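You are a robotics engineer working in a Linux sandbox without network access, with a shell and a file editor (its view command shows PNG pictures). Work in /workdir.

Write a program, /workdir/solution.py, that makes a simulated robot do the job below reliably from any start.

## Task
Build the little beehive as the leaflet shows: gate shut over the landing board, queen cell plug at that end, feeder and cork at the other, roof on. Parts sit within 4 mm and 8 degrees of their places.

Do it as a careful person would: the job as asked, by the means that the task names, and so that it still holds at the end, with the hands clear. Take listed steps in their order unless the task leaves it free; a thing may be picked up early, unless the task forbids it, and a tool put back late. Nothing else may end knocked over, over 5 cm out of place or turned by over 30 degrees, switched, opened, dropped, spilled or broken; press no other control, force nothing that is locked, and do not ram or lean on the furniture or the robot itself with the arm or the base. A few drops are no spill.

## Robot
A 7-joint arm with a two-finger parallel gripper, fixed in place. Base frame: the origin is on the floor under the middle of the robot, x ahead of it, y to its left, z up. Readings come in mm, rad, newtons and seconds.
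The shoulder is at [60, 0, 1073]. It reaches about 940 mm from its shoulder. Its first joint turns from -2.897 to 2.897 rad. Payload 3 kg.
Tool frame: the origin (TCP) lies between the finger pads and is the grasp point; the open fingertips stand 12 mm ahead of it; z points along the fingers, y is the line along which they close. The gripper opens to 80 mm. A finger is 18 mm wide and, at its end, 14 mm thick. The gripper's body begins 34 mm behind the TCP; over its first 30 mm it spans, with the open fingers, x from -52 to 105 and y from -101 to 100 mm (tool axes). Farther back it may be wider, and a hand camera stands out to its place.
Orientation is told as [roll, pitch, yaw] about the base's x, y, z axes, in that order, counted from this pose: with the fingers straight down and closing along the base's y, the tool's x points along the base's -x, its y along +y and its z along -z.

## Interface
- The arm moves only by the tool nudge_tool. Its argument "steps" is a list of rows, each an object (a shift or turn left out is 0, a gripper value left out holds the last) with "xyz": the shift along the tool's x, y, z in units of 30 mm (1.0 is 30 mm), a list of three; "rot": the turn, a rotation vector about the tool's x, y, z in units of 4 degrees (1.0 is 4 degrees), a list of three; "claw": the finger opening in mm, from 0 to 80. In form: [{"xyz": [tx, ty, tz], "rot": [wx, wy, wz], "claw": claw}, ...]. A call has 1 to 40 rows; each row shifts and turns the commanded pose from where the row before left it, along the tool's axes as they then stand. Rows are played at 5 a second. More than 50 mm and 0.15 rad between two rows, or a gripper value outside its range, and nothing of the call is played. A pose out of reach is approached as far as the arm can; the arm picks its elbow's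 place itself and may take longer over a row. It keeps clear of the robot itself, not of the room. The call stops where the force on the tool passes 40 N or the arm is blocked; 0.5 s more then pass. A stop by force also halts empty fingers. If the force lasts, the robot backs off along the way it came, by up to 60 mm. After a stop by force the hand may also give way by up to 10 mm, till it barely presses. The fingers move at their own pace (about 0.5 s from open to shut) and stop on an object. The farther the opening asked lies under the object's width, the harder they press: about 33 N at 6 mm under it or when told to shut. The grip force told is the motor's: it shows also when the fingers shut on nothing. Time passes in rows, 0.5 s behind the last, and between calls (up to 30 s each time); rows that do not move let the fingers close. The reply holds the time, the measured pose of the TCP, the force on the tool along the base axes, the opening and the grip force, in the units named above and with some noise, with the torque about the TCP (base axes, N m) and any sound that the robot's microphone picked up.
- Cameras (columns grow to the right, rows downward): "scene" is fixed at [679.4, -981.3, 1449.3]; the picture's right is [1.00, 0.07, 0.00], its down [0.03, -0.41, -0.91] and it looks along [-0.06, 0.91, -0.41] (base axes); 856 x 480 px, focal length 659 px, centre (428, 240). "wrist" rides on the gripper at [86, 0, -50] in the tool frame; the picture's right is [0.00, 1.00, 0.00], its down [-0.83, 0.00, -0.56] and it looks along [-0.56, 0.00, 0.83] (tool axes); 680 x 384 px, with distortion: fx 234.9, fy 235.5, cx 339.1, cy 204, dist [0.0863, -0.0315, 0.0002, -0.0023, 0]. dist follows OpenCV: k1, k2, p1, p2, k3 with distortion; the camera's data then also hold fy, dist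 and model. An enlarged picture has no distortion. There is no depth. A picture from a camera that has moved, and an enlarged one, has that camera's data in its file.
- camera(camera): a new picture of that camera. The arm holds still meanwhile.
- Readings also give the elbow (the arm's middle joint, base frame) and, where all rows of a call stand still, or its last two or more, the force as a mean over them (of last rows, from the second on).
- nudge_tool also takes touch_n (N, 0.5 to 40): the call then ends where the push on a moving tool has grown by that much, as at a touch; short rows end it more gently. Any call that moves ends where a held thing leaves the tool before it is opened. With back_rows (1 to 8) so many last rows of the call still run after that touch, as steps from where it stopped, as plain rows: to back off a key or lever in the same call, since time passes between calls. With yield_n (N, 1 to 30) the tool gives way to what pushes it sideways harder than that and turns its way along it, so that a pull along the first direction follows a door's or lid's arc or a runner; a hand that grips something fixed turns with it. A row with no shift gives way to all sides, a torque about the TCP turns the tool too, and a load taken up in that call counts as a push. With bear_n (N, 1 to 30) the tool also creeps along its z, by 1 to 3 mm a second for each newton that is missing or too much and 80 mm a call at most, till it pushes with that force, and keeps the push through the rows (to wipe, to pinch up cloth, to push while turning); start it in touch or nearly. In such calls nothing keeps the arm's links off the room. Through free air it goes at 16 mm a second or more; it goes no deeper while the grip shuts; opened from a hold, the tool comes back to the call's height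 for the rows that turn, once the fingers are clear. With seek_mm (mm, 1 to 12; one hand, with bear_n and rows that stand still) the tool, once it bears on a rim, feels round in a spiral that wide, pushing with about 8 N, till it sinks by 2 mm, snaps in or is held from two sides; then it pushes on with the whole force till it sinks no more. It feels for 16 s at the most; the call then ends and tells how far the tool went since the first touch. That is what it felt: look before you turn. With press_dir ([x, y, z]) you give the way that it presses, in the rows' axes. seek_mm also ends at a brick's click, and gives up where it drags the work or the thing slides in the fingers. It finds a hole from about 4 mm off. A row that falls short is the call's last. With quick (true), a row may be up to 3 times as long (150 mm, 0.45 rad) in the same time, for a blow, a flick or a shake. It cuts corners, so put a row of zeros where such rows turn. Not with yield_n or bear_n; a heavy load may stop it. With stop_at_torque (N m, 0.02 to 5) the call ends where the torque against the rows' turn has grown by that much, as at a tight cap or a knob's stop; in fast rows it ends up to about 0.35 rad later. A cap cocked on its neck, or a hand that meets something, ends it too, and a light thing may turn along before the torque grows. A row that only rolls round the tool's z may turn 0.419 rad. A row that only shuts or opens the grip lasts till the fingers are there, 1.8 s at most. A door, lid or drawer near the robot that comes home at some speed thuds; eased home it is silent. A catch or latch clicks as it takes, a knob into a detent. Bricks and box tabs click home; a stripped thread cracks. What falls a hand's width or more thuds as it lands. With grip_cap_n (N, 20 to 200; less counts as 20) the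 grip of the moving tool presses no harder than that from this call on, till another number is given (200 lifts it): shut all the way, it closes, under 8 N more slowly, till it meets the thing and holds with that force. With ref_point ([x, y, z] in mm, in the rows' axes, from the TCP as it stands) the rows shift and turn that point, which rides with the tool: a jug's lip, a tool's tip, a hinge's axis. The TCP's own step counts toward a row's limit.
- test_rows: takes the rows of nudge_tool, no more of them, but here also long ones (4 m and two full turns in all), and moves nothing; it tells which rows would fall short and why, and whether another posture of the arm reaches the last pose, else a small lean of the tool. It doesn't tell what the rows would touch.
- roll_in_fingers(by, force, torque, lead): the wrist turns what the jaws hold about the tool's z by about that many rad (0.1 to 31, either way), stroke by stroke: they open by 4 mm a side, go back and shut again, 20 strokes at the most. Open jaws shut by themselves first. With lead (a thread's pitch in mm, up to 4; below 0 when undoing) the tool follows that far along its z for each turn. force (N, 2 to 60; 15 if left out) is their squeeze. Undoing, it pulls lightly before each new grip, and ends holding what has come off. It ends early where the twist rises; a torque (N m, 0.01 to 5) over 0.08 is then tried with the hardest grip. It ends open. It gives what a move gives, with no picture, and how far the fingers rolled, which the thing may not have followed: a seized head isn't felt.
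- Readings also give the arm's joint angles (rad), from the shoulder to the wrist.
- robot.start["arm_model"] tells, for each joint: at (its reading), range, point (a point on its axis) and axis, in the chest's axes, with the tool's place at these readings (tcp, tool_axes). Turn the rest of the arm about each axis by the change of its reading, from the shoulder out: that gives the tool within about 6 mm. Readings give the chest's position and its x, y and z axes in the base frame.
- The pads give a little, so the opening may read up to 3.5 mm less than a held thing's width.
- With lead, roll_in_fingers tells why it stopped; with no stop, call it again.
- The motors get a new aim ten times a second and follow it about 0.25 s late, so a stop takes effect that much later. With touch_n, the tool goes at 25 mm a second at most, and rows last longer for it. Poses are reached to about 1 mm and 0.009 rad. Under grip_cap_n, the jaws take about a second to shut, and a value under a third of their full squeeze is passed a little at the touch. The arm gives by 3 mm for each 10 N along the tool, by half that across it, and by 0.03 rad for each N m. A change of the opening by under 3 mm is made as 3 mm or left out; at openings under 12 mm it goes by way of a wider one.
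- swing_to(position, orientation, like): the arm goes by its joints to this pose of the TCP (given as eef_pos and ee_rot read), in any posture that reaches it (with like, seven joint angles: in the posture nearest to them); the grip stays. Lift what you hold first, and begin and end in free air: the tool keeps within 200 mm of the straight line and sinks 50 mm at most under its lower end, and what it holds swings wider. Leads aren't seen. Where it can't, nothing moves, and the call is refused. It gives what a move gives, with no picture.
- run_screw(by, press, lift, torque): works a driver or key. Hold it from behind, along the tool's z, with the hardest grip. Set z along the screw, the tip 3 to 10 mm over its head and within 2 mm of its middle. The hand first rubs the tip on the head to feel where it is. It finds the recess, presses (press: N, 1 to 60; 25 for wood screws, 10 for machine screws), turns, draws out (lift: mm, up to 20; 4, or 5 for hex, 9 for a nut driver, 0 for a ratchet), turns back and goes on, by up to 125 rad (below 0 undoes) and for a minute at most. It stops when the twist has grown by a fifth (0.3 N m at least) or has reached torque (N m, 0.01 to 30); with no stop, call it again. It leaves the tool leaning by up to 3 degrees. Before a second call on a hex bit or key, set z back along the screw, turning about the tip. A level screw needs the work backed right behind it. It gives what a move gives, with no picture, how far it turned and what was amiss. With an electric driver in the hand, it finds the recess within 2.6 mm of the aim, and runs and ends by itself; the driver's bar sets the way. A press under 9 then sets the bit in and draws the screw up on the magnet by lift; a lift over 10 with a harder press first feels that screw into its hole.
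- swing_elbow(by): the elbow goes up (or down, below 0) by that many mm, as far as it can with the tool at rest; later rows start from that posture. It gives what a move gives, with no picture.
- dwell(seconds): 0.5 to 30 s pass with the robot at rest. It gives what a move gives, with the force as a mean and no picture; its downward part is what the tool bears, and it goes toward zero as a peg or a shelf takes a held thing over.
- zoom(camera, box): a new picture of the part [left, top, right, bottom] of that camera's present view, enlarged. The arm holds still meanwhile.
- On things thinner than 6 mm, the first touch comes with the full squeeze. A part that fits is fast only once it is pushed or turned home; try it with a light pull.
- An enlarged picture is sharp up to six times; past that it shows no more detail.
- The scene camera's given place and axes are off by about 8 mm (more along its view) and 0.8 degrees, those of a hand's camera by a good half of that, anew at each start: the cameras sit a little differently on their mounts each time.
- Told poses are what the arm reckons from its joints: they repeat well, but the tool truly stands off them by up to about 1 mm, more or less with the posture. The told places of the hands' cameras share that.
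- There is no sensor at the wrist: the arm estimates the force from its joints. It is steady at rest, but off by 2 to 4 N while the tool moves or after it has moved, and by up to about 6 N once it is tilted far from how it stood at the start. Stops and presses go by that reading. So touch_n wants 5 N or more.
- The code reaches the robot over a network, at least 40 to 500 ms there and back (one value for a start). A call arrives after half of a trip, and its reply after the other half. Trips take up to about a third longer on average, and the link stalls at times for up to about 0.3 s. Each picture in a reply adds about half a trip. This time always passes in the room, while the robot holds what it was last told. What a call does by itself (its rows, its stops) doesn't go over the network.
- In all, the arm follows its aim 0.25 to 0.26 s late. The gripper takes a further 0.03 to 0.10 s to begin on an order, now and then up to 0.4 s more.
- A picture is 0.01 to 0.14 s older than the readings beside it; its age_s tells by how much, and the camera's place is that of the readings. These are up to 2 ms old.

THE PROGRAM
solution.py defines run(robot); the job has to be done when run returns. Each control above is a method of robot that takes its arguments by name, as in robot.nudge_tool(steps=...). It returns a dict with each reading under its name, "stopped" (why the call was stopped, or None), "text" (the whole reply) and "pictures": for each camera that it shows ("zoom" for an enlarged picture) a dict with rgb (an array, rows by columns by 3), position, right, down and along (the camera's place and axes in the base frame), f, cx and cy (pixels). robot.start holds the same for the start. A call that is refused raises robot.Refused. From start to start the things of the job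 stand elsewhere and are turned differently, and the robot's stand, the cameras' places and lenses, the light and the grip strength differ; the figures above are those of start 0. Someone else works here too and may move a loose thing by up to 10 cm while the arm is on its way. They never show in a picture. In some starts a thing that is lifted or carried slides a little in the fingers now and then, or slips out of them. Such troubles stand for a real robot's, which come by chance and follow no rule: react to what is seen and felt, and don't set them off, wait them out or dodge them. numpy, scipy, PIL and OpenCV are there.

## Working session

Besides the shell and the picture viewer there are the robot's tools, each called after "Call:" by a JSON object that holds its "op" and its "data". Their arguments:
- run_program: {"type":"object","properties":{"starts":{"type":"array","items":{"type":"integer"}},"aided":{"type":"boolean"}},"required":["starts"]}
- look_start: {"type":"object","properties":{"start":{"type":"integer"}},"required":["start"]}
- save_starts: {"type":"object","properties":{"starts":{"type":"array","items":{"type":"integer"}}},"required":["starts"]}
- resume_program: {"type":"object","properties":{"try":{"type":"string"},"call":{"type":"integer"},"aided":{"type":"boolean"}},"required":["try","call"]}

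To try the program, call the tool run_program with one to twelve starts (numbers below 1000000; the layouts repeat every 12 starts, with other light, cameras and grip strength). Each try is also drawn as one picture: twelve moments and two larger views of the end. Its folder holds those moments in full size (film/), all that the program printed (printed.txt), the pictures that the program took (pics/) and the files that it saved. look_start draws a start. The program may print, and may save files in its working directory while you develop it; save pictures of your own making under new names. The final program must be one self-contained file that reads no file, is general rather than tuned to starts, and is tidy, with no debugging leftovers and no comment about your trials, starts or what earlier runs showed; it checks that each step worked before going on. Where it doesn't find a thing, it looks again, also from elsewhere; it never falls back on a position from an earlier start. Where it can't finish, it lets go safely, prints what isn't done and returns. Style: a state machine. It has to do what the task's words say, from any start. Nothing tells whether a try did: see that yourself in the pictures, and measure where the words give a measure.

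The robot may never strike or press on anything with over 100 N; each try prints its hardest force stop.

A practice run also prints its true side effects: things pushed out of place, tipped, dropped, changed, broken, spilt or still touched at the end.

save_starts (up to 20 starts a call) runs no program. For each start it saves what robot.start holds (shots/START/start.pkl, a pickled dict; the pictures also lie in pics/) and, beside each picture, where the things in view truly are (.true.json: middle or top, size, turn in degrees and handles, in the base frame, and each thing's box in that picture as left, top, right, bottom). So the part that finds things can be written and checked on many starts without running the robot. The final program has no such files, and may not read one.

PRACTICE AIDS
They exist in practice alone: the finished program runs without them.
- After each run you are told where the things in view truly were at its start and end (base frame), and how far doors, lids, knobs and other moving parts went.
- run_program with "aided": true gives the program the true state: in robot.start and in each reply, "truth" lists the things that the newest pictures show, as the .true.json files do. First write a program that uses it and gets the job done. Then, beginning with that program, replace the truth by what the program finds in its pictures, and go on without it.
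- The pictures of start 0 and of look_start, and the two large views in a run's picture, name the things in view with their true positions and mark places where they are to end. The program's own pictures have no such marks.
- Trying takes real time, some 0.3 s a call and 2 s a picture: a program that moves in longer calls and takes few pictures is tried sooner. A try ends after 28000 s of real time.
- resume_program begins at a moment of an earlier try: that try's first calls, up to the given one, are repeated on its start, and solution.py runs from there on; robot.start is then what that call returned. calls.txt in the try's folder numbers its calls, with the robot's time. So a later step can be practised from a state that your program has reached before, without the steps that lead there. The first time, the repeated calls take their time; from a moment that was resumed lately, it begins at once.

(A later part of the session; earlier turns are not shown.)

Call:
{"op": "run_program", "data": {"starts": [27]}}

```text
start 27: the program ran to its end; ended at 29 s after 21 calls; force stops 2, the hardest at 44 N; side effects: none; picture: runs/014_start27/film.png
truly, at the start (base frame, mm): hive floor middle [593.0, 309.0, 816.0], turned -43.0 degrees; notched side wall middle [421.0, 407.0, 790.0], turned -45.0 degrees; notched side wall middle [470.0, 456.0, 790.0], turned -45.0 degrees; blue end wall middle [520.0, 506.0, 804.0], turned -45.0 degrees; entrance wall middle [357.0, 343.0, 804.0], turned -45.0 degrees; wax frame middle [247.0, 481.0, 782.0], turned -45.0 degrees; wax frame middle [293.0, 527.0, 782.0], turned -45.0 degrees; wax frame middle [339.0, 573.0, 782.0], turned -45.0 degrees; red feeder middle [521.0, 683.0, 782.0], turned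 -63.0 degrees; entrance gate middle [676.0, 123.0, 745.0], turned 54.0 degrees; cover board middle [780.0, 259.0, 748.0], turned 47.0 degrees; cover board middle [817.0, 43.0, 748.0], turned -52.0 degrees; queen cell plug middle [534.0, 156.0, 750.0], turned 77.0 degrees; cork stopper middle [732.0, -32.0, 773.0], turned -45.0 degrees; hive roof middle [917.0, 177.0, 766.0], turned -54.0 degrees
truly, at the end (base frame, mm): hive floor middle [593.0, 309.0, 816.0], turned -43.0 degrees; notched side wall middle [421.0, 407.0, 790.0], turned -45.0 degrees; notched side wall middle [470.0, 456.0, 790.0], turned -45.0 degrees; blue end wall middle [520.0, 506.0, 804.0], turned -45.0 degrees; entrance wall middle [357.0, 343.0, 804.0], turned -45.0 degrees; wax frame middle [247.0, 481.0, 782.0], turned -45.0 degrees; wax frame middle [293.0, 527.0, 782.0], turned -45.0 degrees; wax frame middle [339.0, 573.0, 782.0], turned -45.0 degrees; red feeder middle [521.0, 683.0, 782.0], turned -63.0 degrees; entrance gate middle [676.0, 123.0, 745.0], turned 54.0 degrees; cover board middle [780.0, 259.0, 748.0], turned 47.0 degrees; cover board middle [817.0, 43.0, 748.0], turned -52.0 degrees; queen cell plug middle [534.0, 156.0, 750.0], turned 77.0 degrees; cork stopper middle [732.0, -32.0, 773.0], turned -45.0 degrees; hive roof middle [917.0, 177.0, 766.0], turned -54.0 degrees
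Not done: first side wall, second side wall, entrance wall, blue wall, gate - the arm did not arrive (stopped in row 5: the force on the tool passed its limit at 44 N (the readings are from after the stop); the commanded pose is now the measured one)
```

```bash
cd /workdir; ls; wc -l src/*.py dev/devtail.py; cat mk; cat runs/014_start27/log.txt; cat runs/014_start27/calls.txt | cut -c1-200
```

```text
__pycache__
dev
mk
pics
runs
shots
solution.py
src
start0
  217 src/10_geometry.py
  121 src/20_parts.py
  139 src/30_arm.py
  274 src/40_vision.py
  182 src/50_search.py
  267 src/60_scene.py
  196 src/70_plan.py
  417 src/80_build.py
   48 dev/devtail.py
 1861 total
#!/bin/sh
# ./mk "dict(steps=4,setbacks=1,ck='/workdir/runs/x/ck33.pkl')"
cd /workdir; (cat src/*.py dev/devtail.py; echo "DEV=${1:-dict()}") > solution.py; python3 -m py_compile solution.py && wc -l solution.py
[0 0s] STATE survey None
[10 8s]   stop: stopped in row 5: the force on the tool passed its limit at 40 N (the readings are from after the stop); the commanded pose is now the measured one [ 4.5 -2.3  0.7]
[10 8s] SETBACK the arm did not arrive (stopped in row 5: the force on the tool passed its limit at 40 N (the readings are from after the stop); the commanded pose is now the measured one)
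[10 8s] STATE recover None
[11 9s] STATE survey None
[21 18s]   stop: stopped in row 5: the force on the tool passed its limit at 44 N (the readings are from after the stop); the commanded pose is now the measured one [ 3.7 -2.3  2.3]
[21 18s] SETBACK the arm did not arrive (stopped in row 5: the force on the tool passed its limit at 44 N (the readings are from after the stop); the commanded pose is now the measured one)
[21 18s] STATE give_up None
1 0.9 s nudge_tool
2 2.9 s nudge_tool
3 3.1 s zoom
4 5.4 s nudge_tool
5 5.6 s zoom
6 7.9 s nudge_tool
7 8.1 s zoom
8 10.4 s nudge_tool
9 10.7 s zoom
10 12.5 s nudge_tool
11 13.5 s nudge_tool
12 14.4 s nudge_tool
13 19.6 s nudge_tool
14 19.8 s zoom
15 22.1 s nudge_tool
16 22.4 s zoom
17 24.6 s nudge_tool
18 24.9 s zoom
19 27.1 s nudge_tool
20 27.4 s zoom
21 29.3 s nudge_tool
```

```bash
cd /workdir; cat src/00*.py src/10_geometry.py src/20_parts.py
```

```text
"""Builds the little beehive.

Lengths are in mm, angles in degrees unless a name says otherwise, and poses
are 4x4 matrices.  Every part has a solid model that is fitted to the edges in
the wrist camera's pictures.  A state machine follows the leaflet's steps and
checks each one in a fresh picture before it goes on.
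"""
import dataclasses
import functools
import itertools

import cv2
import numpy as np
from scipy.optimize import least_squares
from scipy.spatial.transform import Rotation

# ---------------------------------------------------------------- geometry

UP = np.array([0.0, 0.0, 1.0])


def shift(x=0.0, y=0.0, z=0.0):
    pose = np.eye(4)
    pose[:3, 3] = x, y, z
    return pose


def twist(six):
    """The pose for a shift (mm) and a rotation vector (rad)."""
    pose = shift(*six[:3])
    pose[:3, :3] = Rotation.from_rotvec(six[3:]).as_matrix()
    return pose


def untwist(pose):
    return np.r_[pose[:3, 3], Rotation.from_matrix(pose[:3, :3]).as_rotvec()]


def turn(axis, degrees):
    i, j = {"x": (1, 2), "y": (2, 0), "z": (0, 1)}[axis]
    c, s = np.cos(np.radians(degrees)), np.sin(np.radians(degrees))
    pose = np.eye(4)
    pose[i, i], pose[i, j], pose[j, i], pose[j, j] = c, -s, s, c
    return pose


def inv(pose):
    back = np.eye(4)
    back[:3, :3] = pose[:3, :3].T
    back[:3, 3] = -pose[:3, :3].T @ pose[:3, 3]
    return back


def apply(pose, points):
    return np.asarray(points, float) @ pose[:3, :3].T + pose[:3, 3]


def unit(vectors):
    return vectors / np.maximum(np.linalg.norm(vectors, axis=-1, keepdims=True), 1e-9)


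def heading(vector):
    return np.degrees(np.arctan2(vector[1], vector[0]))


def angle_between(a, b):
    return np.degrees(np.arccos(np.clip(unit(a) @ unit(b), -1, 1)))


def apart(a, b):
    """The distance and the angle between two poses."""
    six = untwist(inv(a) @ b)
    return np.linalg.norm(six[:3]), np.degrees(np.linalg.norm(six[3:]))


def blend(a, b, share):
    """The pose on the straight way from a to b."""
    return a @ twist(untwist(inv(a) @ b) * share)


def raised(pose, height):
    return shift(z=height) @ pose


def levelled(pose):
    """The upright pose with the same place and heading."""
    return shift(*pose[:3, 3]) @ turn("z", heading(pose[:3, 0]))


class Prism:
    """A convex outline drawn out along z."""

    def __init__(self, outline, bottom, top, paint):
        self.outline, self.paint = np.array(outline, float), paint
        self.bottom, self.top = bottom, top
        self.round = len(outline) > 4
        along = unit(np.roll(self.outline, -1, 0) - self.outline)
        sides = np.c_[along[:, 1], -along[:, 0], np.zeros(len(along))]
        self.normals = np.vstack([sides, -UP, UP])
        self.offsets = np.r_[(sides[:, :2] * self.outline).sum(1), -bottom, top]

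    def edges(self):
        """Yields the two ends, the two faces' normals and whether the edge is only a limb."""
        for k, here in enumerate(self.outline):
            there = self.outline[(k + 1) % len(self.outline)]
            side = self.normals[k]
            yield np.r_[here, self.bottom], np.r_[there, self.bottom], side, -UP, False
            yield np.r_[here, self.top], np.r_[there, self.top], side, UP, False
            before = self.normals[(k - 1) % len(self.outline)]
            yield np.r_[here, self.bottom], np.r_[here, self.top], side, before, self.round

    def faces(self, spacing):
        """Yields points spread over the faces, clear of the edges, each with its normal."""
        low, high = np.r_[self.outline.min(0), self.bottom], np.r_[self.outline.max(0), self.top]
        counts = np.maximum(np.round((high - low) / spacing), 1)
        grid = [a + (b - a) * (np.arange(n) + 0.5) / n for a, b, n in zip(low, high, counts)]
        for x, y in itertools.product(*grid[:2]):
            if (self.normals[:-2, :2] @ (x, y) < self.offsets[:-2] - 0.9).all():
                yield np.r_[x, y, self.bottom, -UP]
                yield np.r_[x, y, self.top, UP]
        for k in range(0, len(self.outline), 3 if self.round else 1):
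            here, there = self.outline[k], self.outline[(k + 1) % len(self.outline)]
            count = max(1, round(np.linalg.norm(there - here) / spacing))
            for share, z in itertools.product((np.arange(count) + 0.5) / count, grid[2]):
                yield np.r_[here + share * (there - here), z, self.normals[k]]

    def distance(self, points):
        """A lower bound of the distance from the points; negative inside."""
        return (points @ self.normals.T - self.offsets).max(1)

    def hides(self, points, eye):
        """Which points have this solid between them and the eye."""
        start = points @ self.normals.T - self.offsets + 0.15
        slope = (self.normals @ eye - self.offsets + 0.15) - start
        slope[abs(slope) < 1e-9] = 1e-9
        cross = -start / slope
        enter = np.where(slope < 0, cross, 0).max(1)
        leave = np.where(slope > 0, cross, 1).min(1)
        return enter < leave


def box(x, y, z, paint=None):
    """A box from three ranges; a single number is a width about zero."""
    (x0, x1), (y0, y1), (z0, z1) = (sorted(r) if np.ndim(r) else (-r / 2, r / 2) for r in (x, y, z))
    return Prism([(x0, y0), (x1, y0), (x1, y1), (x0, y1)], z0, z1, paint)


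def disc(diameter, z, paint=None, x=0.0, y=0.0):
    around = np.linspace(0, 2 * np.pi, 24, endpoint=False)
    return Prism(np.c_[np.cos(around), np.sin(around)] * diameter / 2 + (x, y), *z, paint)


class Shape:
    """A union of prisms, with points along its outer edges, round its marks and over its skin."""

    def __init__(self, solids, paint=None, marks=(), spacing=2.5):
        self.solids, self.marks = solids, marks
        rows = []
        for solid in list(solids) + list(marks):
            for a, b, first, second, limb in solid.edges():
                if solid in marks:
                    if second[2] < 1:
                        continue
                    first = UP
                count = max(1, int(round(np.linalg.norm(b - a) / spacing)))
                for share in (np.arange(count) + 0.5) / count:
                    rows.append(np.r_[a + share * (b - a), unit(b - a), first, second, limb])
        rows = np.array(rows)
        points, first, second = rows[:, :3], rows[:, 6:9], rows[:, 9:12]
        is_mark = (first == second).all(1)
        outer = np.ones(len(rows), bool)
        for probe in (first + second, first - 0.5 * second, second - 0.5 * first):
            outer &= self.distance(points + 0.1 * probe) > 0
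        rows = rows[outer | is_mark]
        self.points, self.tangents = rows[:, :3], rows[:, 3:6]
        self.first, self.second, self.limb = rows[:, 6:9], rows[:, 9:12], rows[:, 12] > 0
        self.low, self.high = self.points.min(0), self.points.max(0)
        self.middle = (self.low + self.high) / 2
        self.radius = np.linalg.norm(self.points - self.middle, axis=1).max()
        faces = [(row, solid.paint or paint) for solid in solids for row in solid.faces(3 * spacing)]
        rows = np.array([row for row, _ in faces])
        outer = self.distance(rows[:, :3] + 0.1 * rows[:, 3:]) > 0
        for mark in marks:
            outer &= mark.distance(rows[:, :3]) > 1
        self.skin, self.normals = rows[outer, :3], rows[outer, 3:]
        self.paints = np.array([name for _, name in faces])[outer]
        self.cloud = np.vstack([self.points[::2], self.skin])

    def distance(self, points):
        return np.min([solid.distance(points) for solid in self.solids], axis=0)

    def hides(self, points, eye):
        hidden = np.zeros(len(points), bool)
        rays = points - eye
        nearest = np.clip(rays @ (self.middle - eye) / (rays * rays).sum(1), 0, 1)
        near = np.linalg.norm(eye + nearest[:, None] * rays - self.middle, axis=1) < self.radius + 2
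        if near.any():
            hidden[near] = np.any([solid.hides(points[near], eye) for solid in self.solids], axis=0)
        return hidden

    def facing(self, eye):
        """Which edge points can show from the eye, if nothing is in between."""
        rays = eye - self.points
        first, second = (rays * self.first).sum(1) > 0, (rays * self.second).sum(1) > 0
        return np.where(self.limb, first != second, first | second)



def separation(a, a_pose, b, b_pose, limit):
    """How far two shapes are apart, up to the limit; negative where they overlap."""
    relative = inv(b_pose) @ a_pose
    if np.linalg.norm(apply(relative, a.middle) - b.middle) < a.radius + b.radius + limit:
        for points, shape in ((apply(relative, a.cloud), b), (apply(inv(relative), b.cloud), a)):
            near = points[((points > shape.low - max(limit, 0)) & (points < shape.high + max(limit, 0))).all(1)]
            if len(near):
                limit = min(limit, shape.distance(near).min())
    return limit

# ---------------------------------------------------------------- the kit

SIGNS = (1, -1)
FLOOR_TOP, SIDE_TOP, POST_TOP, BLOCK_TOP = 24.0, 124.0, 152.0, 30.0


def hive_shape():
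    solids = [box(162, 178.2, (14, FLOOR_TOP)), box(100, (-119, -89.3), (16, FLOOR_TOP), "yellow")]
    post = [((57.3, 81), (65.3, 89.1)), ((72.3, 81), (59.3, 65.3)),
            ((51.3, 59.75), (59.3, 67.8)), ((51.3, 57.3), (80.3, 89.1))]
    for a, b, (x, y) in itertools.product(SIGNS, SIGNS, post):
        solids.append(box(np.multiply(x, a), np.multiply(y, b), (FLOOR_TOP, POST_TOP)))
    return Shape(solids, "pine")


def side_shape():
    ends = [-64.45] + [y + side for y in (-45, -15, 15, 45) for side in (-5.9, 5.9)] + [64.45]
    teeth = [box(ends[k:k + 2], 10.8, (90, 99.8)) for k in range(0, 10, 2)]
    return Shape([box(128.9, 10.8, (0, 90))] + teeth, "green")


def entrance_shape():
    solids = [box(112.9, 10.8, (14, 127.9))]
    for a in SIGNS:
        solids += [box((13 * a, 56.45 * a), 10.8, (0, 14)),
                   box((18.8 * a, 26 * a), (-11.9, -5.4), (0, 55.7), "metal"),
                   box((13 * a, 26 * a), (-14.6, -11.9), (0, 55.7), "metal")]
    return Shape(solids, "yellow", spacing=2)


def frame_shape():
    bars = [box((49 * a, 55 * a), 14, (0, 75)) for a in SIGNS]
    return Shape(bars + [box(110, 13.9, (75, 83.8)), box(142, 9.8, (76, 83.8)),
                         box(98, 14, (0, 6)), box(98, 3, (6, 75), "wax")], "pine")


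def feeder_shape():
    solids = [box(95, 15, (0, 2))]
    for a in SIGNS:
        solids += [box(99.4, (7.5 * a, 9.7 * a), (0, 83.8)), box((47.5 * a, 49.7 * a), 15, (0, 83.8)),
                   box((49.7 * a, 70.9 * a), 9.8, (76, 83.8))]
    return Shape(solids, "red")


def cover_shape():
    lips = [box((72.6 * a, 80.6 * a), 57.1, (0, 8)) for a in SIGNS]
    return Shape(lips + [box(161.2, 57.1, (8, 15.8))], "oak", [disc(12, (8, 15.8))])


def roof_shape():
    solids = [box(181, 197, (24, 27.8), "metal"), box(69.6, 15.6, (27.8, 52), "teak")]
    for a in SIGNS:
        solids += [box((83.5 * a, 90.5 * a), 197, (0, 24)), box(167, (91.5 * a, 98.5 * a), (0, 24))]
    return Shape(solids, "rust", spacing=3)


def stand_shape():
    screws = [disc(6.3, (0, 21.5), x=15 * a, y=9 * b) for a in SIGNS for b in SIGNS]
    return Shape([box(50, (3.3 * a, 15 * a), (0, 21.5)) for a in SIGNS], "pine", screws, spacing=2)


def block_shape():
    holes = [disc(12.5, (0, 29.8), x=30 * a) for a in SIGNS]
    screws = [disc(6.3, (0, 29.8), x=52 * a, y=10.8 * a) for a in SIGNS]
    return Shape([box(120, 36, (0, 29.8))], "pine", holes + screws)


SHAPES = {
    "hive": hive_shape(),
    "side": side_shape(),
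    "entrance": entrance_shape(),
    "blue": Shape([box(112.9, 10.8, (0, 127.9))], "blue"),
    "gate": Shape([box(35.9, 5, (0, 89.8)), box(15.8, (-17.6, -2.5), (68, 87.7), "teak")], "metal", spacing=1.5),
    "frame": frame_shape(),
    "feeder": feeder_shape(),
    "cover": cover_shape(),
    "plug": Shape([disc(20, (0, 13.8)), disc(11, (-9.7, 0)), disc(8.2, (-24, -9.7), "wax")], "yellow", spacing=1.5),
    "cork": Shape([disc(21, (0, 11.8)), disc(11, (-10, 0))], "cork", spacing=1.5),
    "roof": roof_shape(),
    "stand": stand_shape(),
    "block": block_shape(),
    "rack": Shape([box(84, 80, (0, 22))], "pine", spacing=4),
    "leaflet": Shape([box(420, 2, (0, 306))], "metal", spacing=5),
}


def laid(kind, axis="x", degrees=0):
    """The pose of a thing that is tipped over like this and rests on the plane z = 0."""
    return raised(turn(axis, degrees), -apply(turn(axis, degrees), SHAPES[kind].points)[:, 2].min())


# How things stand on the table, and how else they may be met.
STANCES = {kind: np.eye(4) for kind in SHAPES}
STANCES.update(gate=laid("gate", "x", 77.5), plug=laid("plug", "x", 90), cork=laid("cork", "x", 180),
               leaflet=laid("leaflet", "x", -30))
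RESTS = {kind: [stance] for kind, stance in STANCES.items()}
RESTS["gate"] += [laid("gate", "x", 100), laid("gate", "x", -90), np.eye(4)]
RESTS["cork"] = [shift(z=BLOCK_TOP)]
LEANS = {"gate": 3, "plug": 3, "leaflet": 1, "side": 0.5, "entrance": 0.5, "blue": 0.5, "frame": 0.5}


def finger_solids(gap, margin=0.0):
    steps = ((0, 14.4, -6, 12, 18), (8, 19, -12, -6, 19), (11, 22, -18, -12, 20), (11, 25.5, -34, -18, 22))
    return [box(width + 2 * margin, np.multiply((gap / 2 + inner - margin, gap / 2 + outer + margin), a),
                (back - margin, front + margin))
            for a in SIGNS for inner, outer, back, front, width in steps]


@functools.lru_cache(None)
def hand_shape(gap):
    """The gripper in the tool frame, with its camera and the wrist behind it."""
    solids = [box(38, 202, (-64, -34)), box(58, 204, (-115, -64)), box((-53, -29), 26, (-81, -43)),
              box((70, 106), 26, (-84, -49)), box((28, 70), 12, (-100, -68)), disc(104, (-260, -115))]
    return Shape(solids + finger_solids(gap), spacing=4)


@functools.lru_cache(None)
def blind_shape(gap):
    """What the gripper hides from its own camera."""
    return Shape([box(42, 204, (-64, -32))] + finger_solids(gap, 1.5), spacing=20)cat: 'src/00*.py': No such file or directory
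```

```bash
cd /workdir; cat src/30_arm.py src/60_scene.py
```

```text
# ---------------------------------------------------------------- the arm

DOWN = turn("y", 180)
UPPER_ARM, FOREARM, WRIST_OFFSET, HAND_LENGTH, LINK_RADIUS = 326.6, 392.8, 88.0, 207.0, 62.0
FINGERTIP = 12.0
MAX_ROWS = 40


class Setback(Exception):
    """A step did not work out and has to be begun again."""


def tool_pose(reply):
    return shift(*reply["eef_pos"]) @ twist(
        np.r_[0, 0, 0, Rotation.from_euler("xyz", reply["ee_rot"]).as_rotvec()]) @ DOWN


def rows_through(start, poses):
    rows = []
    for a, b in zip([start] + poses, poses):
        step = untwist(inv(a) @ b)
        rows.append({"xyz": (step[:3] / 30).tolist(), "rot": (np.degrees(step[3:]) / 4).tolist()})
    return rows


def divide(start, poses, step, angle=7.5):
    """The way through the poses in steps no longer than given."""
    way = []
    for a, b in zip([start] + poses, poses):
        distance, rotation = apart(a, b)
        count = int(np.ceil(max(distance / step, rotation / angle) - 1e-6))
        way += [blend(a, b, (k + 1) / count) for k in range(count)]
    return way or poses[-1:]


class Arm:
    """Moves the tool through poses in the base frame and keeps the latest readings."""

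    def __init__(self, robot):
        self.robot = robot
        self.shoulder = np.add(robot.start["chest position"], robot.start["arm_model"]["point"][0])
        self.note(robot.start)
        self.aim = self.pose

    def note(self, reply):
        self.pose = tool_pose(reply)
        self.gap = reply["finger_gap"]
        self.force = np.array(reply["ft_force"])
        self.stopped = reply["stopped"]

    def follow(self, way, rest=0, **options):
        """Plays one row for each pose; tells whether the tool got to the last."""
        way = way + way[-1:] * rest
        for first in range(0, len(way), MAX_ROWS):
            part = way[first:first + MAX_ROWS]
            start = self.aim
            self.note(self.robot.nudge_tool(steps=rows_through(start, part), **options))
            distance, rotation = apart(self.pose, part[-1])
            if self.stopped or distance > 5 or rotation > 2:
                nearest = min(divide(start, part, 0.25 if self.stopped else 50, 1),
                              key=lambda pose: np.linalg.norm(pose[:3, 3] - self.pose[:3, 3]))
                distance, rotation = apart(self.pose, nearest)
                self.aim = nearest if self.stopped and distance < 1.5 and rotation < 1 else self.pose
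                return False
            self.aim = part[-1]
        return True

    def move(self, *poses, speed=150, rest=0, **options):
        """Goes straight from pose to pose."""
        return self.follow(divide(self.aim, list(poses), speed / 5), rest, **options)

    def go(self, *poses, **options):
        """A move that has to arrive."""
        if not self.move(*poses, **options):
            raise Setback(f"the arm did not arrive ({self.stopped or 'out of reach'})")

    def feel(self, pose, force=6, speed=20):
        """Goes straight towards the pose until something is touched."""
        return self.move(pose, speed=speed, touch_n=force)

    def fingers(self, opening, **options):
        self.note(self.robot.nudge_tool(steps=[{"claw": float(np.clip(opening, 0, 80))}], **options))

    def wrist(self, pose):
        """Where the forearm ends when the tool has this pose."""
        axis = pose[:3, 2]
        flange = pose[:3, 3] - HAND_LENGTH * axis - self.shoulder
        return self.shoulder + flange - WRIST_OFFSET * unit(flange - (flange @ axis) * axis)

    def stretch(self, pose):
        """How many mm the arm has to spare at the pose, and how far its last joint is from its limits."""
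        return UPPER_ARM + FOREARM - np.linalg.norm(self.wrist(pose) - self.shoulder), 164 - abs(self.polar(pose)[5] - 45)

    def forearm(self, pose):
        """Points along the middle of the forearm, with the elbow up."""
        line = self.wrist(pose) - self.shoulder
        length = min(np.linalg.norm(line), UPPER_ARM + FOREARM)
        ahead = (length ** 2 + UPPER_ARM ** 2 - FOREARM ** 2) / (2 * length)
        elbow = ahead * unit(line) + np.sqrt(max(UPPER_ARM ** 2 - ahead ** 2, 0)) * unit(np.cross(line, np.cross(UP, line)))
        return self.shoulder + np.linspace(line, elbow, 10)

    def polar(self, pose):
        """Bearing, radius, height, the lean in the frame of that bearing, and the roll about the tool."""
        offset = pose[:3, 3] - self.shoulder
        bearing = heading(offset)
        local = turn("z", -bearing) @ pose
        axis = np.cross(-UP, local[:3, 2])
        lean = unit(axis) * np.radians(angle_between(-UP, local[:3, 2]))
        roll = heading((inv(twist(np.r_[0, 0, 0, lean])) @ local @ DOWN)[:3, 0])
        return np.array([bearing, np.hypot(*offset[:2]), pose[2, 3], lean[0], lean[1], (roll + 135) % 360 - 135])

    def from_polar(self, values):
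        bearing, radius, height, lean_x, lean_y, roll = values
        return (shift(*self.shoulder[:2]) @ turn("z", bearing) @ shift(radius, 0, height)
                @ twist([0, 0, 0, lean_x, lean_y, 0]) @ turn("z", roll) @ DOWN)

    def within_reach(self, pose, spare=12):
        """The pose, drawn in towards the robot as far as it has to be."""
        values = self.polar(pose)
        while self.stretch(self.from_polar(values))[0] < spare and values[1] > 300:
            values[1] -= 5
        return self.from_polar(values)

    def arc(self, start, goal):
        """Poses on a way round the shoulder that keeps the last joint within its range."""
        a, b = self.polar(start), self.polar(goal)
        change = b - a
        length = np.linalg.norm([np.radians(change[0]) * (a[1] + b[1]) / 2, change[1], change[2]])
        count = int(np.ceil(max(length / 130, abs(change[5]) / 35, np.linalg.norm(change[3:5]) / 0.4, 1e-6)))
        return [self.within_reach(self.from_polar(a + change * k / count), 6) for k in range(1, count)] + [goal]

    def can_follow(self, poses):
        """Asks the robot whether it would reach the poses, one after the other."""
        try:
            reply = self.robot.test_rows(steps=rows_through(self.aim, poses[:MAX_ROWS]))
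        except self.robot.Refused:
            return False
        return "would fall short" not in reply


# ---------------------------------------------------------------- the scene

SHOULDER_OVER_FOOT = 333.0
CRUISE = POST_TOP + 24
FOUND = 0.6
SURVEY = ([(bearing, 470, 400, 0.24) for bearing in (-40, -13, 13, 40)]
          + [(bearing, 640, 320, 0.17) for bearing in (42, 21, 0, -21, -42)])
INVENTORY = ({"roof": 1, "side": 2, "blue": 1, "entrance": 1, "frame": 3, "feeder": 1},
             {"cover": 2, "block": 1, "gate": 1},
             {"stand": 1, "cork": 1, "plug": 1})
RACKED = ("side", "blue", "entrance", "frame")


class Scene:
    """What is known of the table and the things on it, and the safe ways for the hand among them."""

    def __init__(self, robot):
        self.arm = Arm(robot)
        self.camera = Camera(robot, self.arm)
        self.bodies, self.outposts = [], []
        self.table = self.arm.shoulder[2] - SHOULDER_OVER_FOOT
        picture = robot.start["pictures"]["scene"]
        eye, along = np.array(picture["position"]), np.array(picture["along"])
        self.bearing = heading(eye + along * (self.table + 60 - eye[2]) / along[2] - self.arm.shoulder) - 8

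    def every(self, kind):
        return [body for body in self.bodies if body.kind == kind]

    def one(self, kind):
        return next(iter(self.every(kind)), None)

    @property
    def load(self):
        return next((body for body in self.bodies if body.held), None)

    def besides(self, *bodies):
        return [body for body in self.bodies if body not in bodies]

    # -- room to move

    def room_for(self, shape, pose, ignore=(), limit=25.0):
        """How far a shape at this pose is from the things on the table."""
        for body in self.besides(self.load, *ignore):
            limit = separation(shape, pose, body.shape, body.pose, limit)
        return limit

    def room_for_forearm(self, tool, ignore=(), limit=25.0):
        """How far the forearm is from the table and the things on it."""
        links = self.arm.forearm(tool)
        limit = min(limit, links[:, 2].min() - LINK_RADIUS - self.table)
        for body in self.besides(self.load, *ignore):
            if np.linalg.norm(links - body.middle, axis=1).min() < body.shape.radius + LINK_RADIUS + limit:
                points = apply(body.pose, body.shape.cloud[::3])
                limit = min(limit, np.linalg.norm(points[:, None] - links, axis=2).min() - LINK_RADIUS)
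        return limit

    def carried(self, tool):
        """The shapes that move with the tool, each with its pose."""
        load = [(self.load.shape, tool @ self.load.pose)] if self.load else []
        return [(hand_shape(round(self.arm.gap)), tool)] + load

    def lowest(self, tool):
        return min(apply(pose, shape.points)[:, 2].min() for shape, pose in self.carried(tool)) - self.table

    def room_at(self, tool, limit=25.0):
        """The room round the arm with the hand as it is now, and round its load."""
        limit = self.room_for_forearm(tool, limit=min(limit, self.lowest(tool)))
        for shape, pose in self.carried(tool):
            limit = self.room_for(shape, pose, limit=limit)
        return limit

    def lifted(self, tool, height):
        """The pose above this one where nothing of hand and load hangs lower than the height."""
        return raised(tool, max(0, height - self.lowest(tool)))

    def way_to(self, goal, start):
        """The poses of a free way: direct if that is clear, else over the top of things."""
        direct = self.arm.arc(start, goal)
        if all(self.room_at(pose, 13) > 12 for pose in divide(start, direct, 25, 12)):
            return direct
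        for extra, inward in itertools.product((0, 50, 120), (0, 70, 150)):
            first, last = (self.arm.within_reach(self.lifted(pose, CRUISE + extra), 4) for pose in (start, goal))
            between = [self.arm.from_polar(self.arm.polar(pose) - (0, inward, 0, 0, 0, 0)) for pose in (first, last)]
            way = [first, between[0], *self.arm.arc(*between), last]
            if all(self.room_at(pose, 13) > 12 for pose in divide(first, way, 30, 15)):
                return way + [goal]
        raise Setback("there is no free way for the hand")

    def travel(self, goal):
        way = self.way_to(goal, self.arm.aim)
        self.arm.go(*way, speed=170 if self.load else 230, rest=1)

    # -- looking

    def viewpoint(self, point, roll, distance, lean=16):
        """A free pose from which the camera has the point in the middle of its view."""
        for extra in range(0, 300, 30):
            facing = turn("z", heading(point - self.arm.shoulder) + roll) @ turn("y", lean) @ DOWN
            eye = point - (distance + extra) * (facing @ self.camera.seat)[:3, 2]
            pose = self.arm.within_reach(shift(*eye) @ facing @ shift(*-self.camera.seat[:3, 3]), 20)
            if self.room_at(pose) > 20:
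                return pose
        raise Setback("there is no room to look from")

    def shoot(self, *bodies, margin=15):
        """A picture of the bodies and the margin round them."""
        corners = np.array(list(itertools.product(SIGNS, repeat=3)))
        return self.camera.shoot(np.vstack([
            apply(self.arm.aim @ body.pose if body.held else body.pose,
                  body.shape.middle + corners * (body.shape.high - body.shape.middle + margin)) for body in bodies]))

    def views_of(self, body, rolls, distance, margin=15, lean=16):
        """Pictures of the body from several sides."""
        views = []
        for roll in rolls:
            self.travel(self.viewpoint(body.middle, roll, distance, lean))
            views.append(self.shoot(body, margin=margin))
        return views

    def sweep(self, turned=0):
        """Pictures of the whole table."""
        views = []
        for bearing, radius, height, lean in SURVEY:
            pose = self.arm.from_polar([self.bearing + bearing + turned, radius, self.table + height, 0, lean, 0])
            self.arm.go(self.lifted(self.arm.aim, 300), *self.arm.arc(self.lifted(self.arm.aim, 300), pose), speed=240, rest=1)
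            views.append(self.camera.shoot())
        return views

    def chart(self, views, known, table=None):
        middle = self.arm.from_polar([self.bearing, 660, 0, 0, 0, 0])[:3, 3]
        return Chart(views, known, middle, 520, table or self.table)

    def learn_table_tone(self, views):
        spots = np.array([self.arm.from_polar([self.bearing + bearing, radius, self.table, 0, 0, 0])[:3, 3]
                          for bearing in range(-30, 31, 3) for radius in range(520, 860, 30)])
        tones = [tone(view.sample(view.project(spots)[0][None])[0])[view.shows(spots, [])] for view in views]
        self.camera.table_tone = np.median(np.concatenate(tones), axis=0)

    def find_hive(self, views):
        """Looks for the hive's floor, first level with the arm's foot and then at other heights."""
        for height in self.table + np.array([0, -30, 30, -60, 60]):
            for _, pose in self.chart(views, [], height).candidates("hive", 0, 2):
                hive = Body("hive", pose)
                best = best_views(hive, views, [], 1)
                fit(hive, best, [], spread(5, 5, 7, 0.5, 0.5, 2))
                if merit_of(hive, best, []) > 0.7:
                    hive.pose = levelled(hive.pose)
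                    return hive
        raise Setback("the hive's floor is not in sight")

    def calibrate(self, hive, views):
        """Finds how the camera sits on the hand, from the hive as it shows from several sides."""
        sightings, points = [], hive.shape.points[::100]
        for view in views:
            seen = Body("hive", hive.pose)
            if view.shows(apply(seen.pose, points), []).mean() > 0.7:
                if fit(seen, [view], [], spread(6, 6, 8, 0.5, 0.5, 1)) > 0.55:
                    sightings.append((view.told, apply(inv(view.pose) @ seen.pose, points)))

        def misfit(x):
            true = apply(hive.pose @ twist([*x[6:9], 0, 0, x[9]]), points)
            return np.concatenate([(apply(told @ twist(x[:6]), local) - true).ravel() for told, local in sightings]
                                  + [x[:6] / spread(10, 10, 10, 1, 1, 1)])

        if len(sightings) < 4:
            raise Setback("the hive's floor does not show well enough")
        x = least_squares(misfit, np.zeros(10), loss="soft_l1").x
        self.camera.error, hive.pose = twist(x[:6]), hive.pose @ twist([*x[6:9], 0, 0, x[9]])
        for _ in range(2):
            settle({hive: spread(2, 2, 2, 0.01, 0.01, 1)}, views, self.bodies, spread(2, 2, 2, 0.3, 0.3, 0.3))
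        self.table = hive.pose[2, 3]

    def refind(self, body, margin=130):
        """Looks for a body round where it was last seen, and then on the whole table."""
        self.bodies = self.besides(body)
        try:
            for wide in (False, True):
                self.arm.fingers(80)
                known = self.besides(*self.every("block"), *self.every("rack"), *self.every("stand"))
                if wide:
                    chart = self.chart(self.sweep(8), known)
                else:
                    chart = Chart(self.views_of(body, (-55, 0, 55), 300, margin), known, body.middle, margin + 110, self.table)
                for merit, found in search(body.kind, chart, self.bodies):
                    if merit > FOUND:
                        body.put(found.pose)
                        if body.kind == "entrance":
                            face_rails(body, chart.views, self.bodies)
                        return
        finally:
            self.bodies.append(body)
        raise Setback(f"the {body.kind} is not in sight")

    def take_stock(self, views):
        """Searches the views for everything that is not known yet, big things first."""
        for group in INVENTORY:
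            chart = self.chart(views, self.besides(*self.every("block")))
            for kind, count in group.items():
                missing = count - len(self.every(kind))
                for merit, body in search(kind, chart, self.bodies, missing) if missing else ():
                    if merit > FOUND:
                        self.enter(body, views)

    def enter(self, body, views):
        if body.kind == "entrance":
            face_rails(body, views, self.bodies)
        self.bodies.append(body)

    def free_spots(self, near, radius):
        """Places among the kit with this much bare table round them, the nearest first."""
        outline = cv2.convexHull(np.float32(self.outposts))
        grid = np.array([(*near[:2] + step, self.table + 5) for step in
                         np.mgrid[-420:421:20, -420:421:20].reshape(2, -1).T])
        grid = grid[[cv2.pointPolygonTest(outline, (float(x), float(y)), False) > 0 for x, y, _ in grid]]
        room = np.full(len(grid), 999.0)
        for body in self.besides(self.load):
            footprint = apply(body.pose, body.shape.cloud[::4])[:, :2]
            room = np.minimum(room, np.linalg.norm(grid[:, None, :2] - footprint, axis=2).min(1))
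        spots = []
        for k in np.argsort(np.linalg.norm(grid - near, axis=1) - 3 * np.minimum(room, 2 * radius)):
            if room[k] > radius and all(np.linalg.norm(grid[k] - spot) > 45 for spot in spots):
                spots.append(grid[k] - 5 * UP)
        return spots

    def touch_table(self):
        """Feels for the table's true height with the fingertips."""
        self.arm.fingers(0)
        for spot, roll in itertools.product(self.free_spots(self.one("hive").middle, 28), (0, 90, -90, 45, -45)):
            pose = shift(*spot + (FINGERTIP + 12) * UP) @ turn("z", heading(spot - self.arm.shoulder) + roll) @ DOWN
            if self.arm.stretch(pose)[0] > 40 and self.room_for(hand_shape(0), raised(pose, -20)) > 12:
                self.travel(raised(pose, 40))
                self.arm.go(pose, speed=100, rest=1)
                if not self.arm.feel(raised(pose, -20), 5, 10):
                    height = self.arm.pose[2, 3] - FINGERTIP
                    self.arm.go(raised(pose, 40))
                    return height if abs(height - self.table) < 6 else self.table
                self.arm.go(raised(pose, 40))
        return self.table

    def survey(self):
        """Finds the table and the kit, and calibrates the camera on the way."""
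        self.arm.fingers(80)
        views = self.sweep()
        self.learn_table_tone(views)
        hive = self.find_hive(views)
        self.bodies, self.table = [hive], hive.pose[2, 3]
        self.bodies += [body for merit, body in search("leaflet", self.chart(views, [hive]), [hive]) if merit > FOUND]
        views += self.views_of(hive, (-85, 0, 85, 170), 300, lean=20)
        self.calibrate(hive, views)
        for leaflet in self.every("leaflet"):
            fit(leaflet, views, self.bodies, spread(4, 4, 2, 1, 1, 1))
        self.take_stock(views)
        self.bodies += [Body("rack", levelled(body.pose)) for body in self.bodies if body.kind in RACKED]
        self.outposts = [body.middle[:2] for body in self.bodies if body.kind != "leaflet"]
        table = self.touch_table()
        standing = [body for body in self.bodies if body.kind in ("hive", "roof", "cover", "block")]
        for body in self.bodies:
            body.pose = raised(body.pose, table - self.table)
        self.camera.error = shift(z=(self.table - table) * 0.83) @ shift(y=(table - self.table) * 0.56) @ self.camera.error
        self.table = table
        for body in standing:
            body.pose = levelled(raised(body.pose, table - body.pose[2, 3]))
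        for _ in range(2):
            settle({body: spread(2, 2, 0.03, 0.01, 0.01, 1) for body in standing}, views, self.bodies,
                   spread(2, 2, 2, 0.3, 0.3, 0.3))
        return views
```

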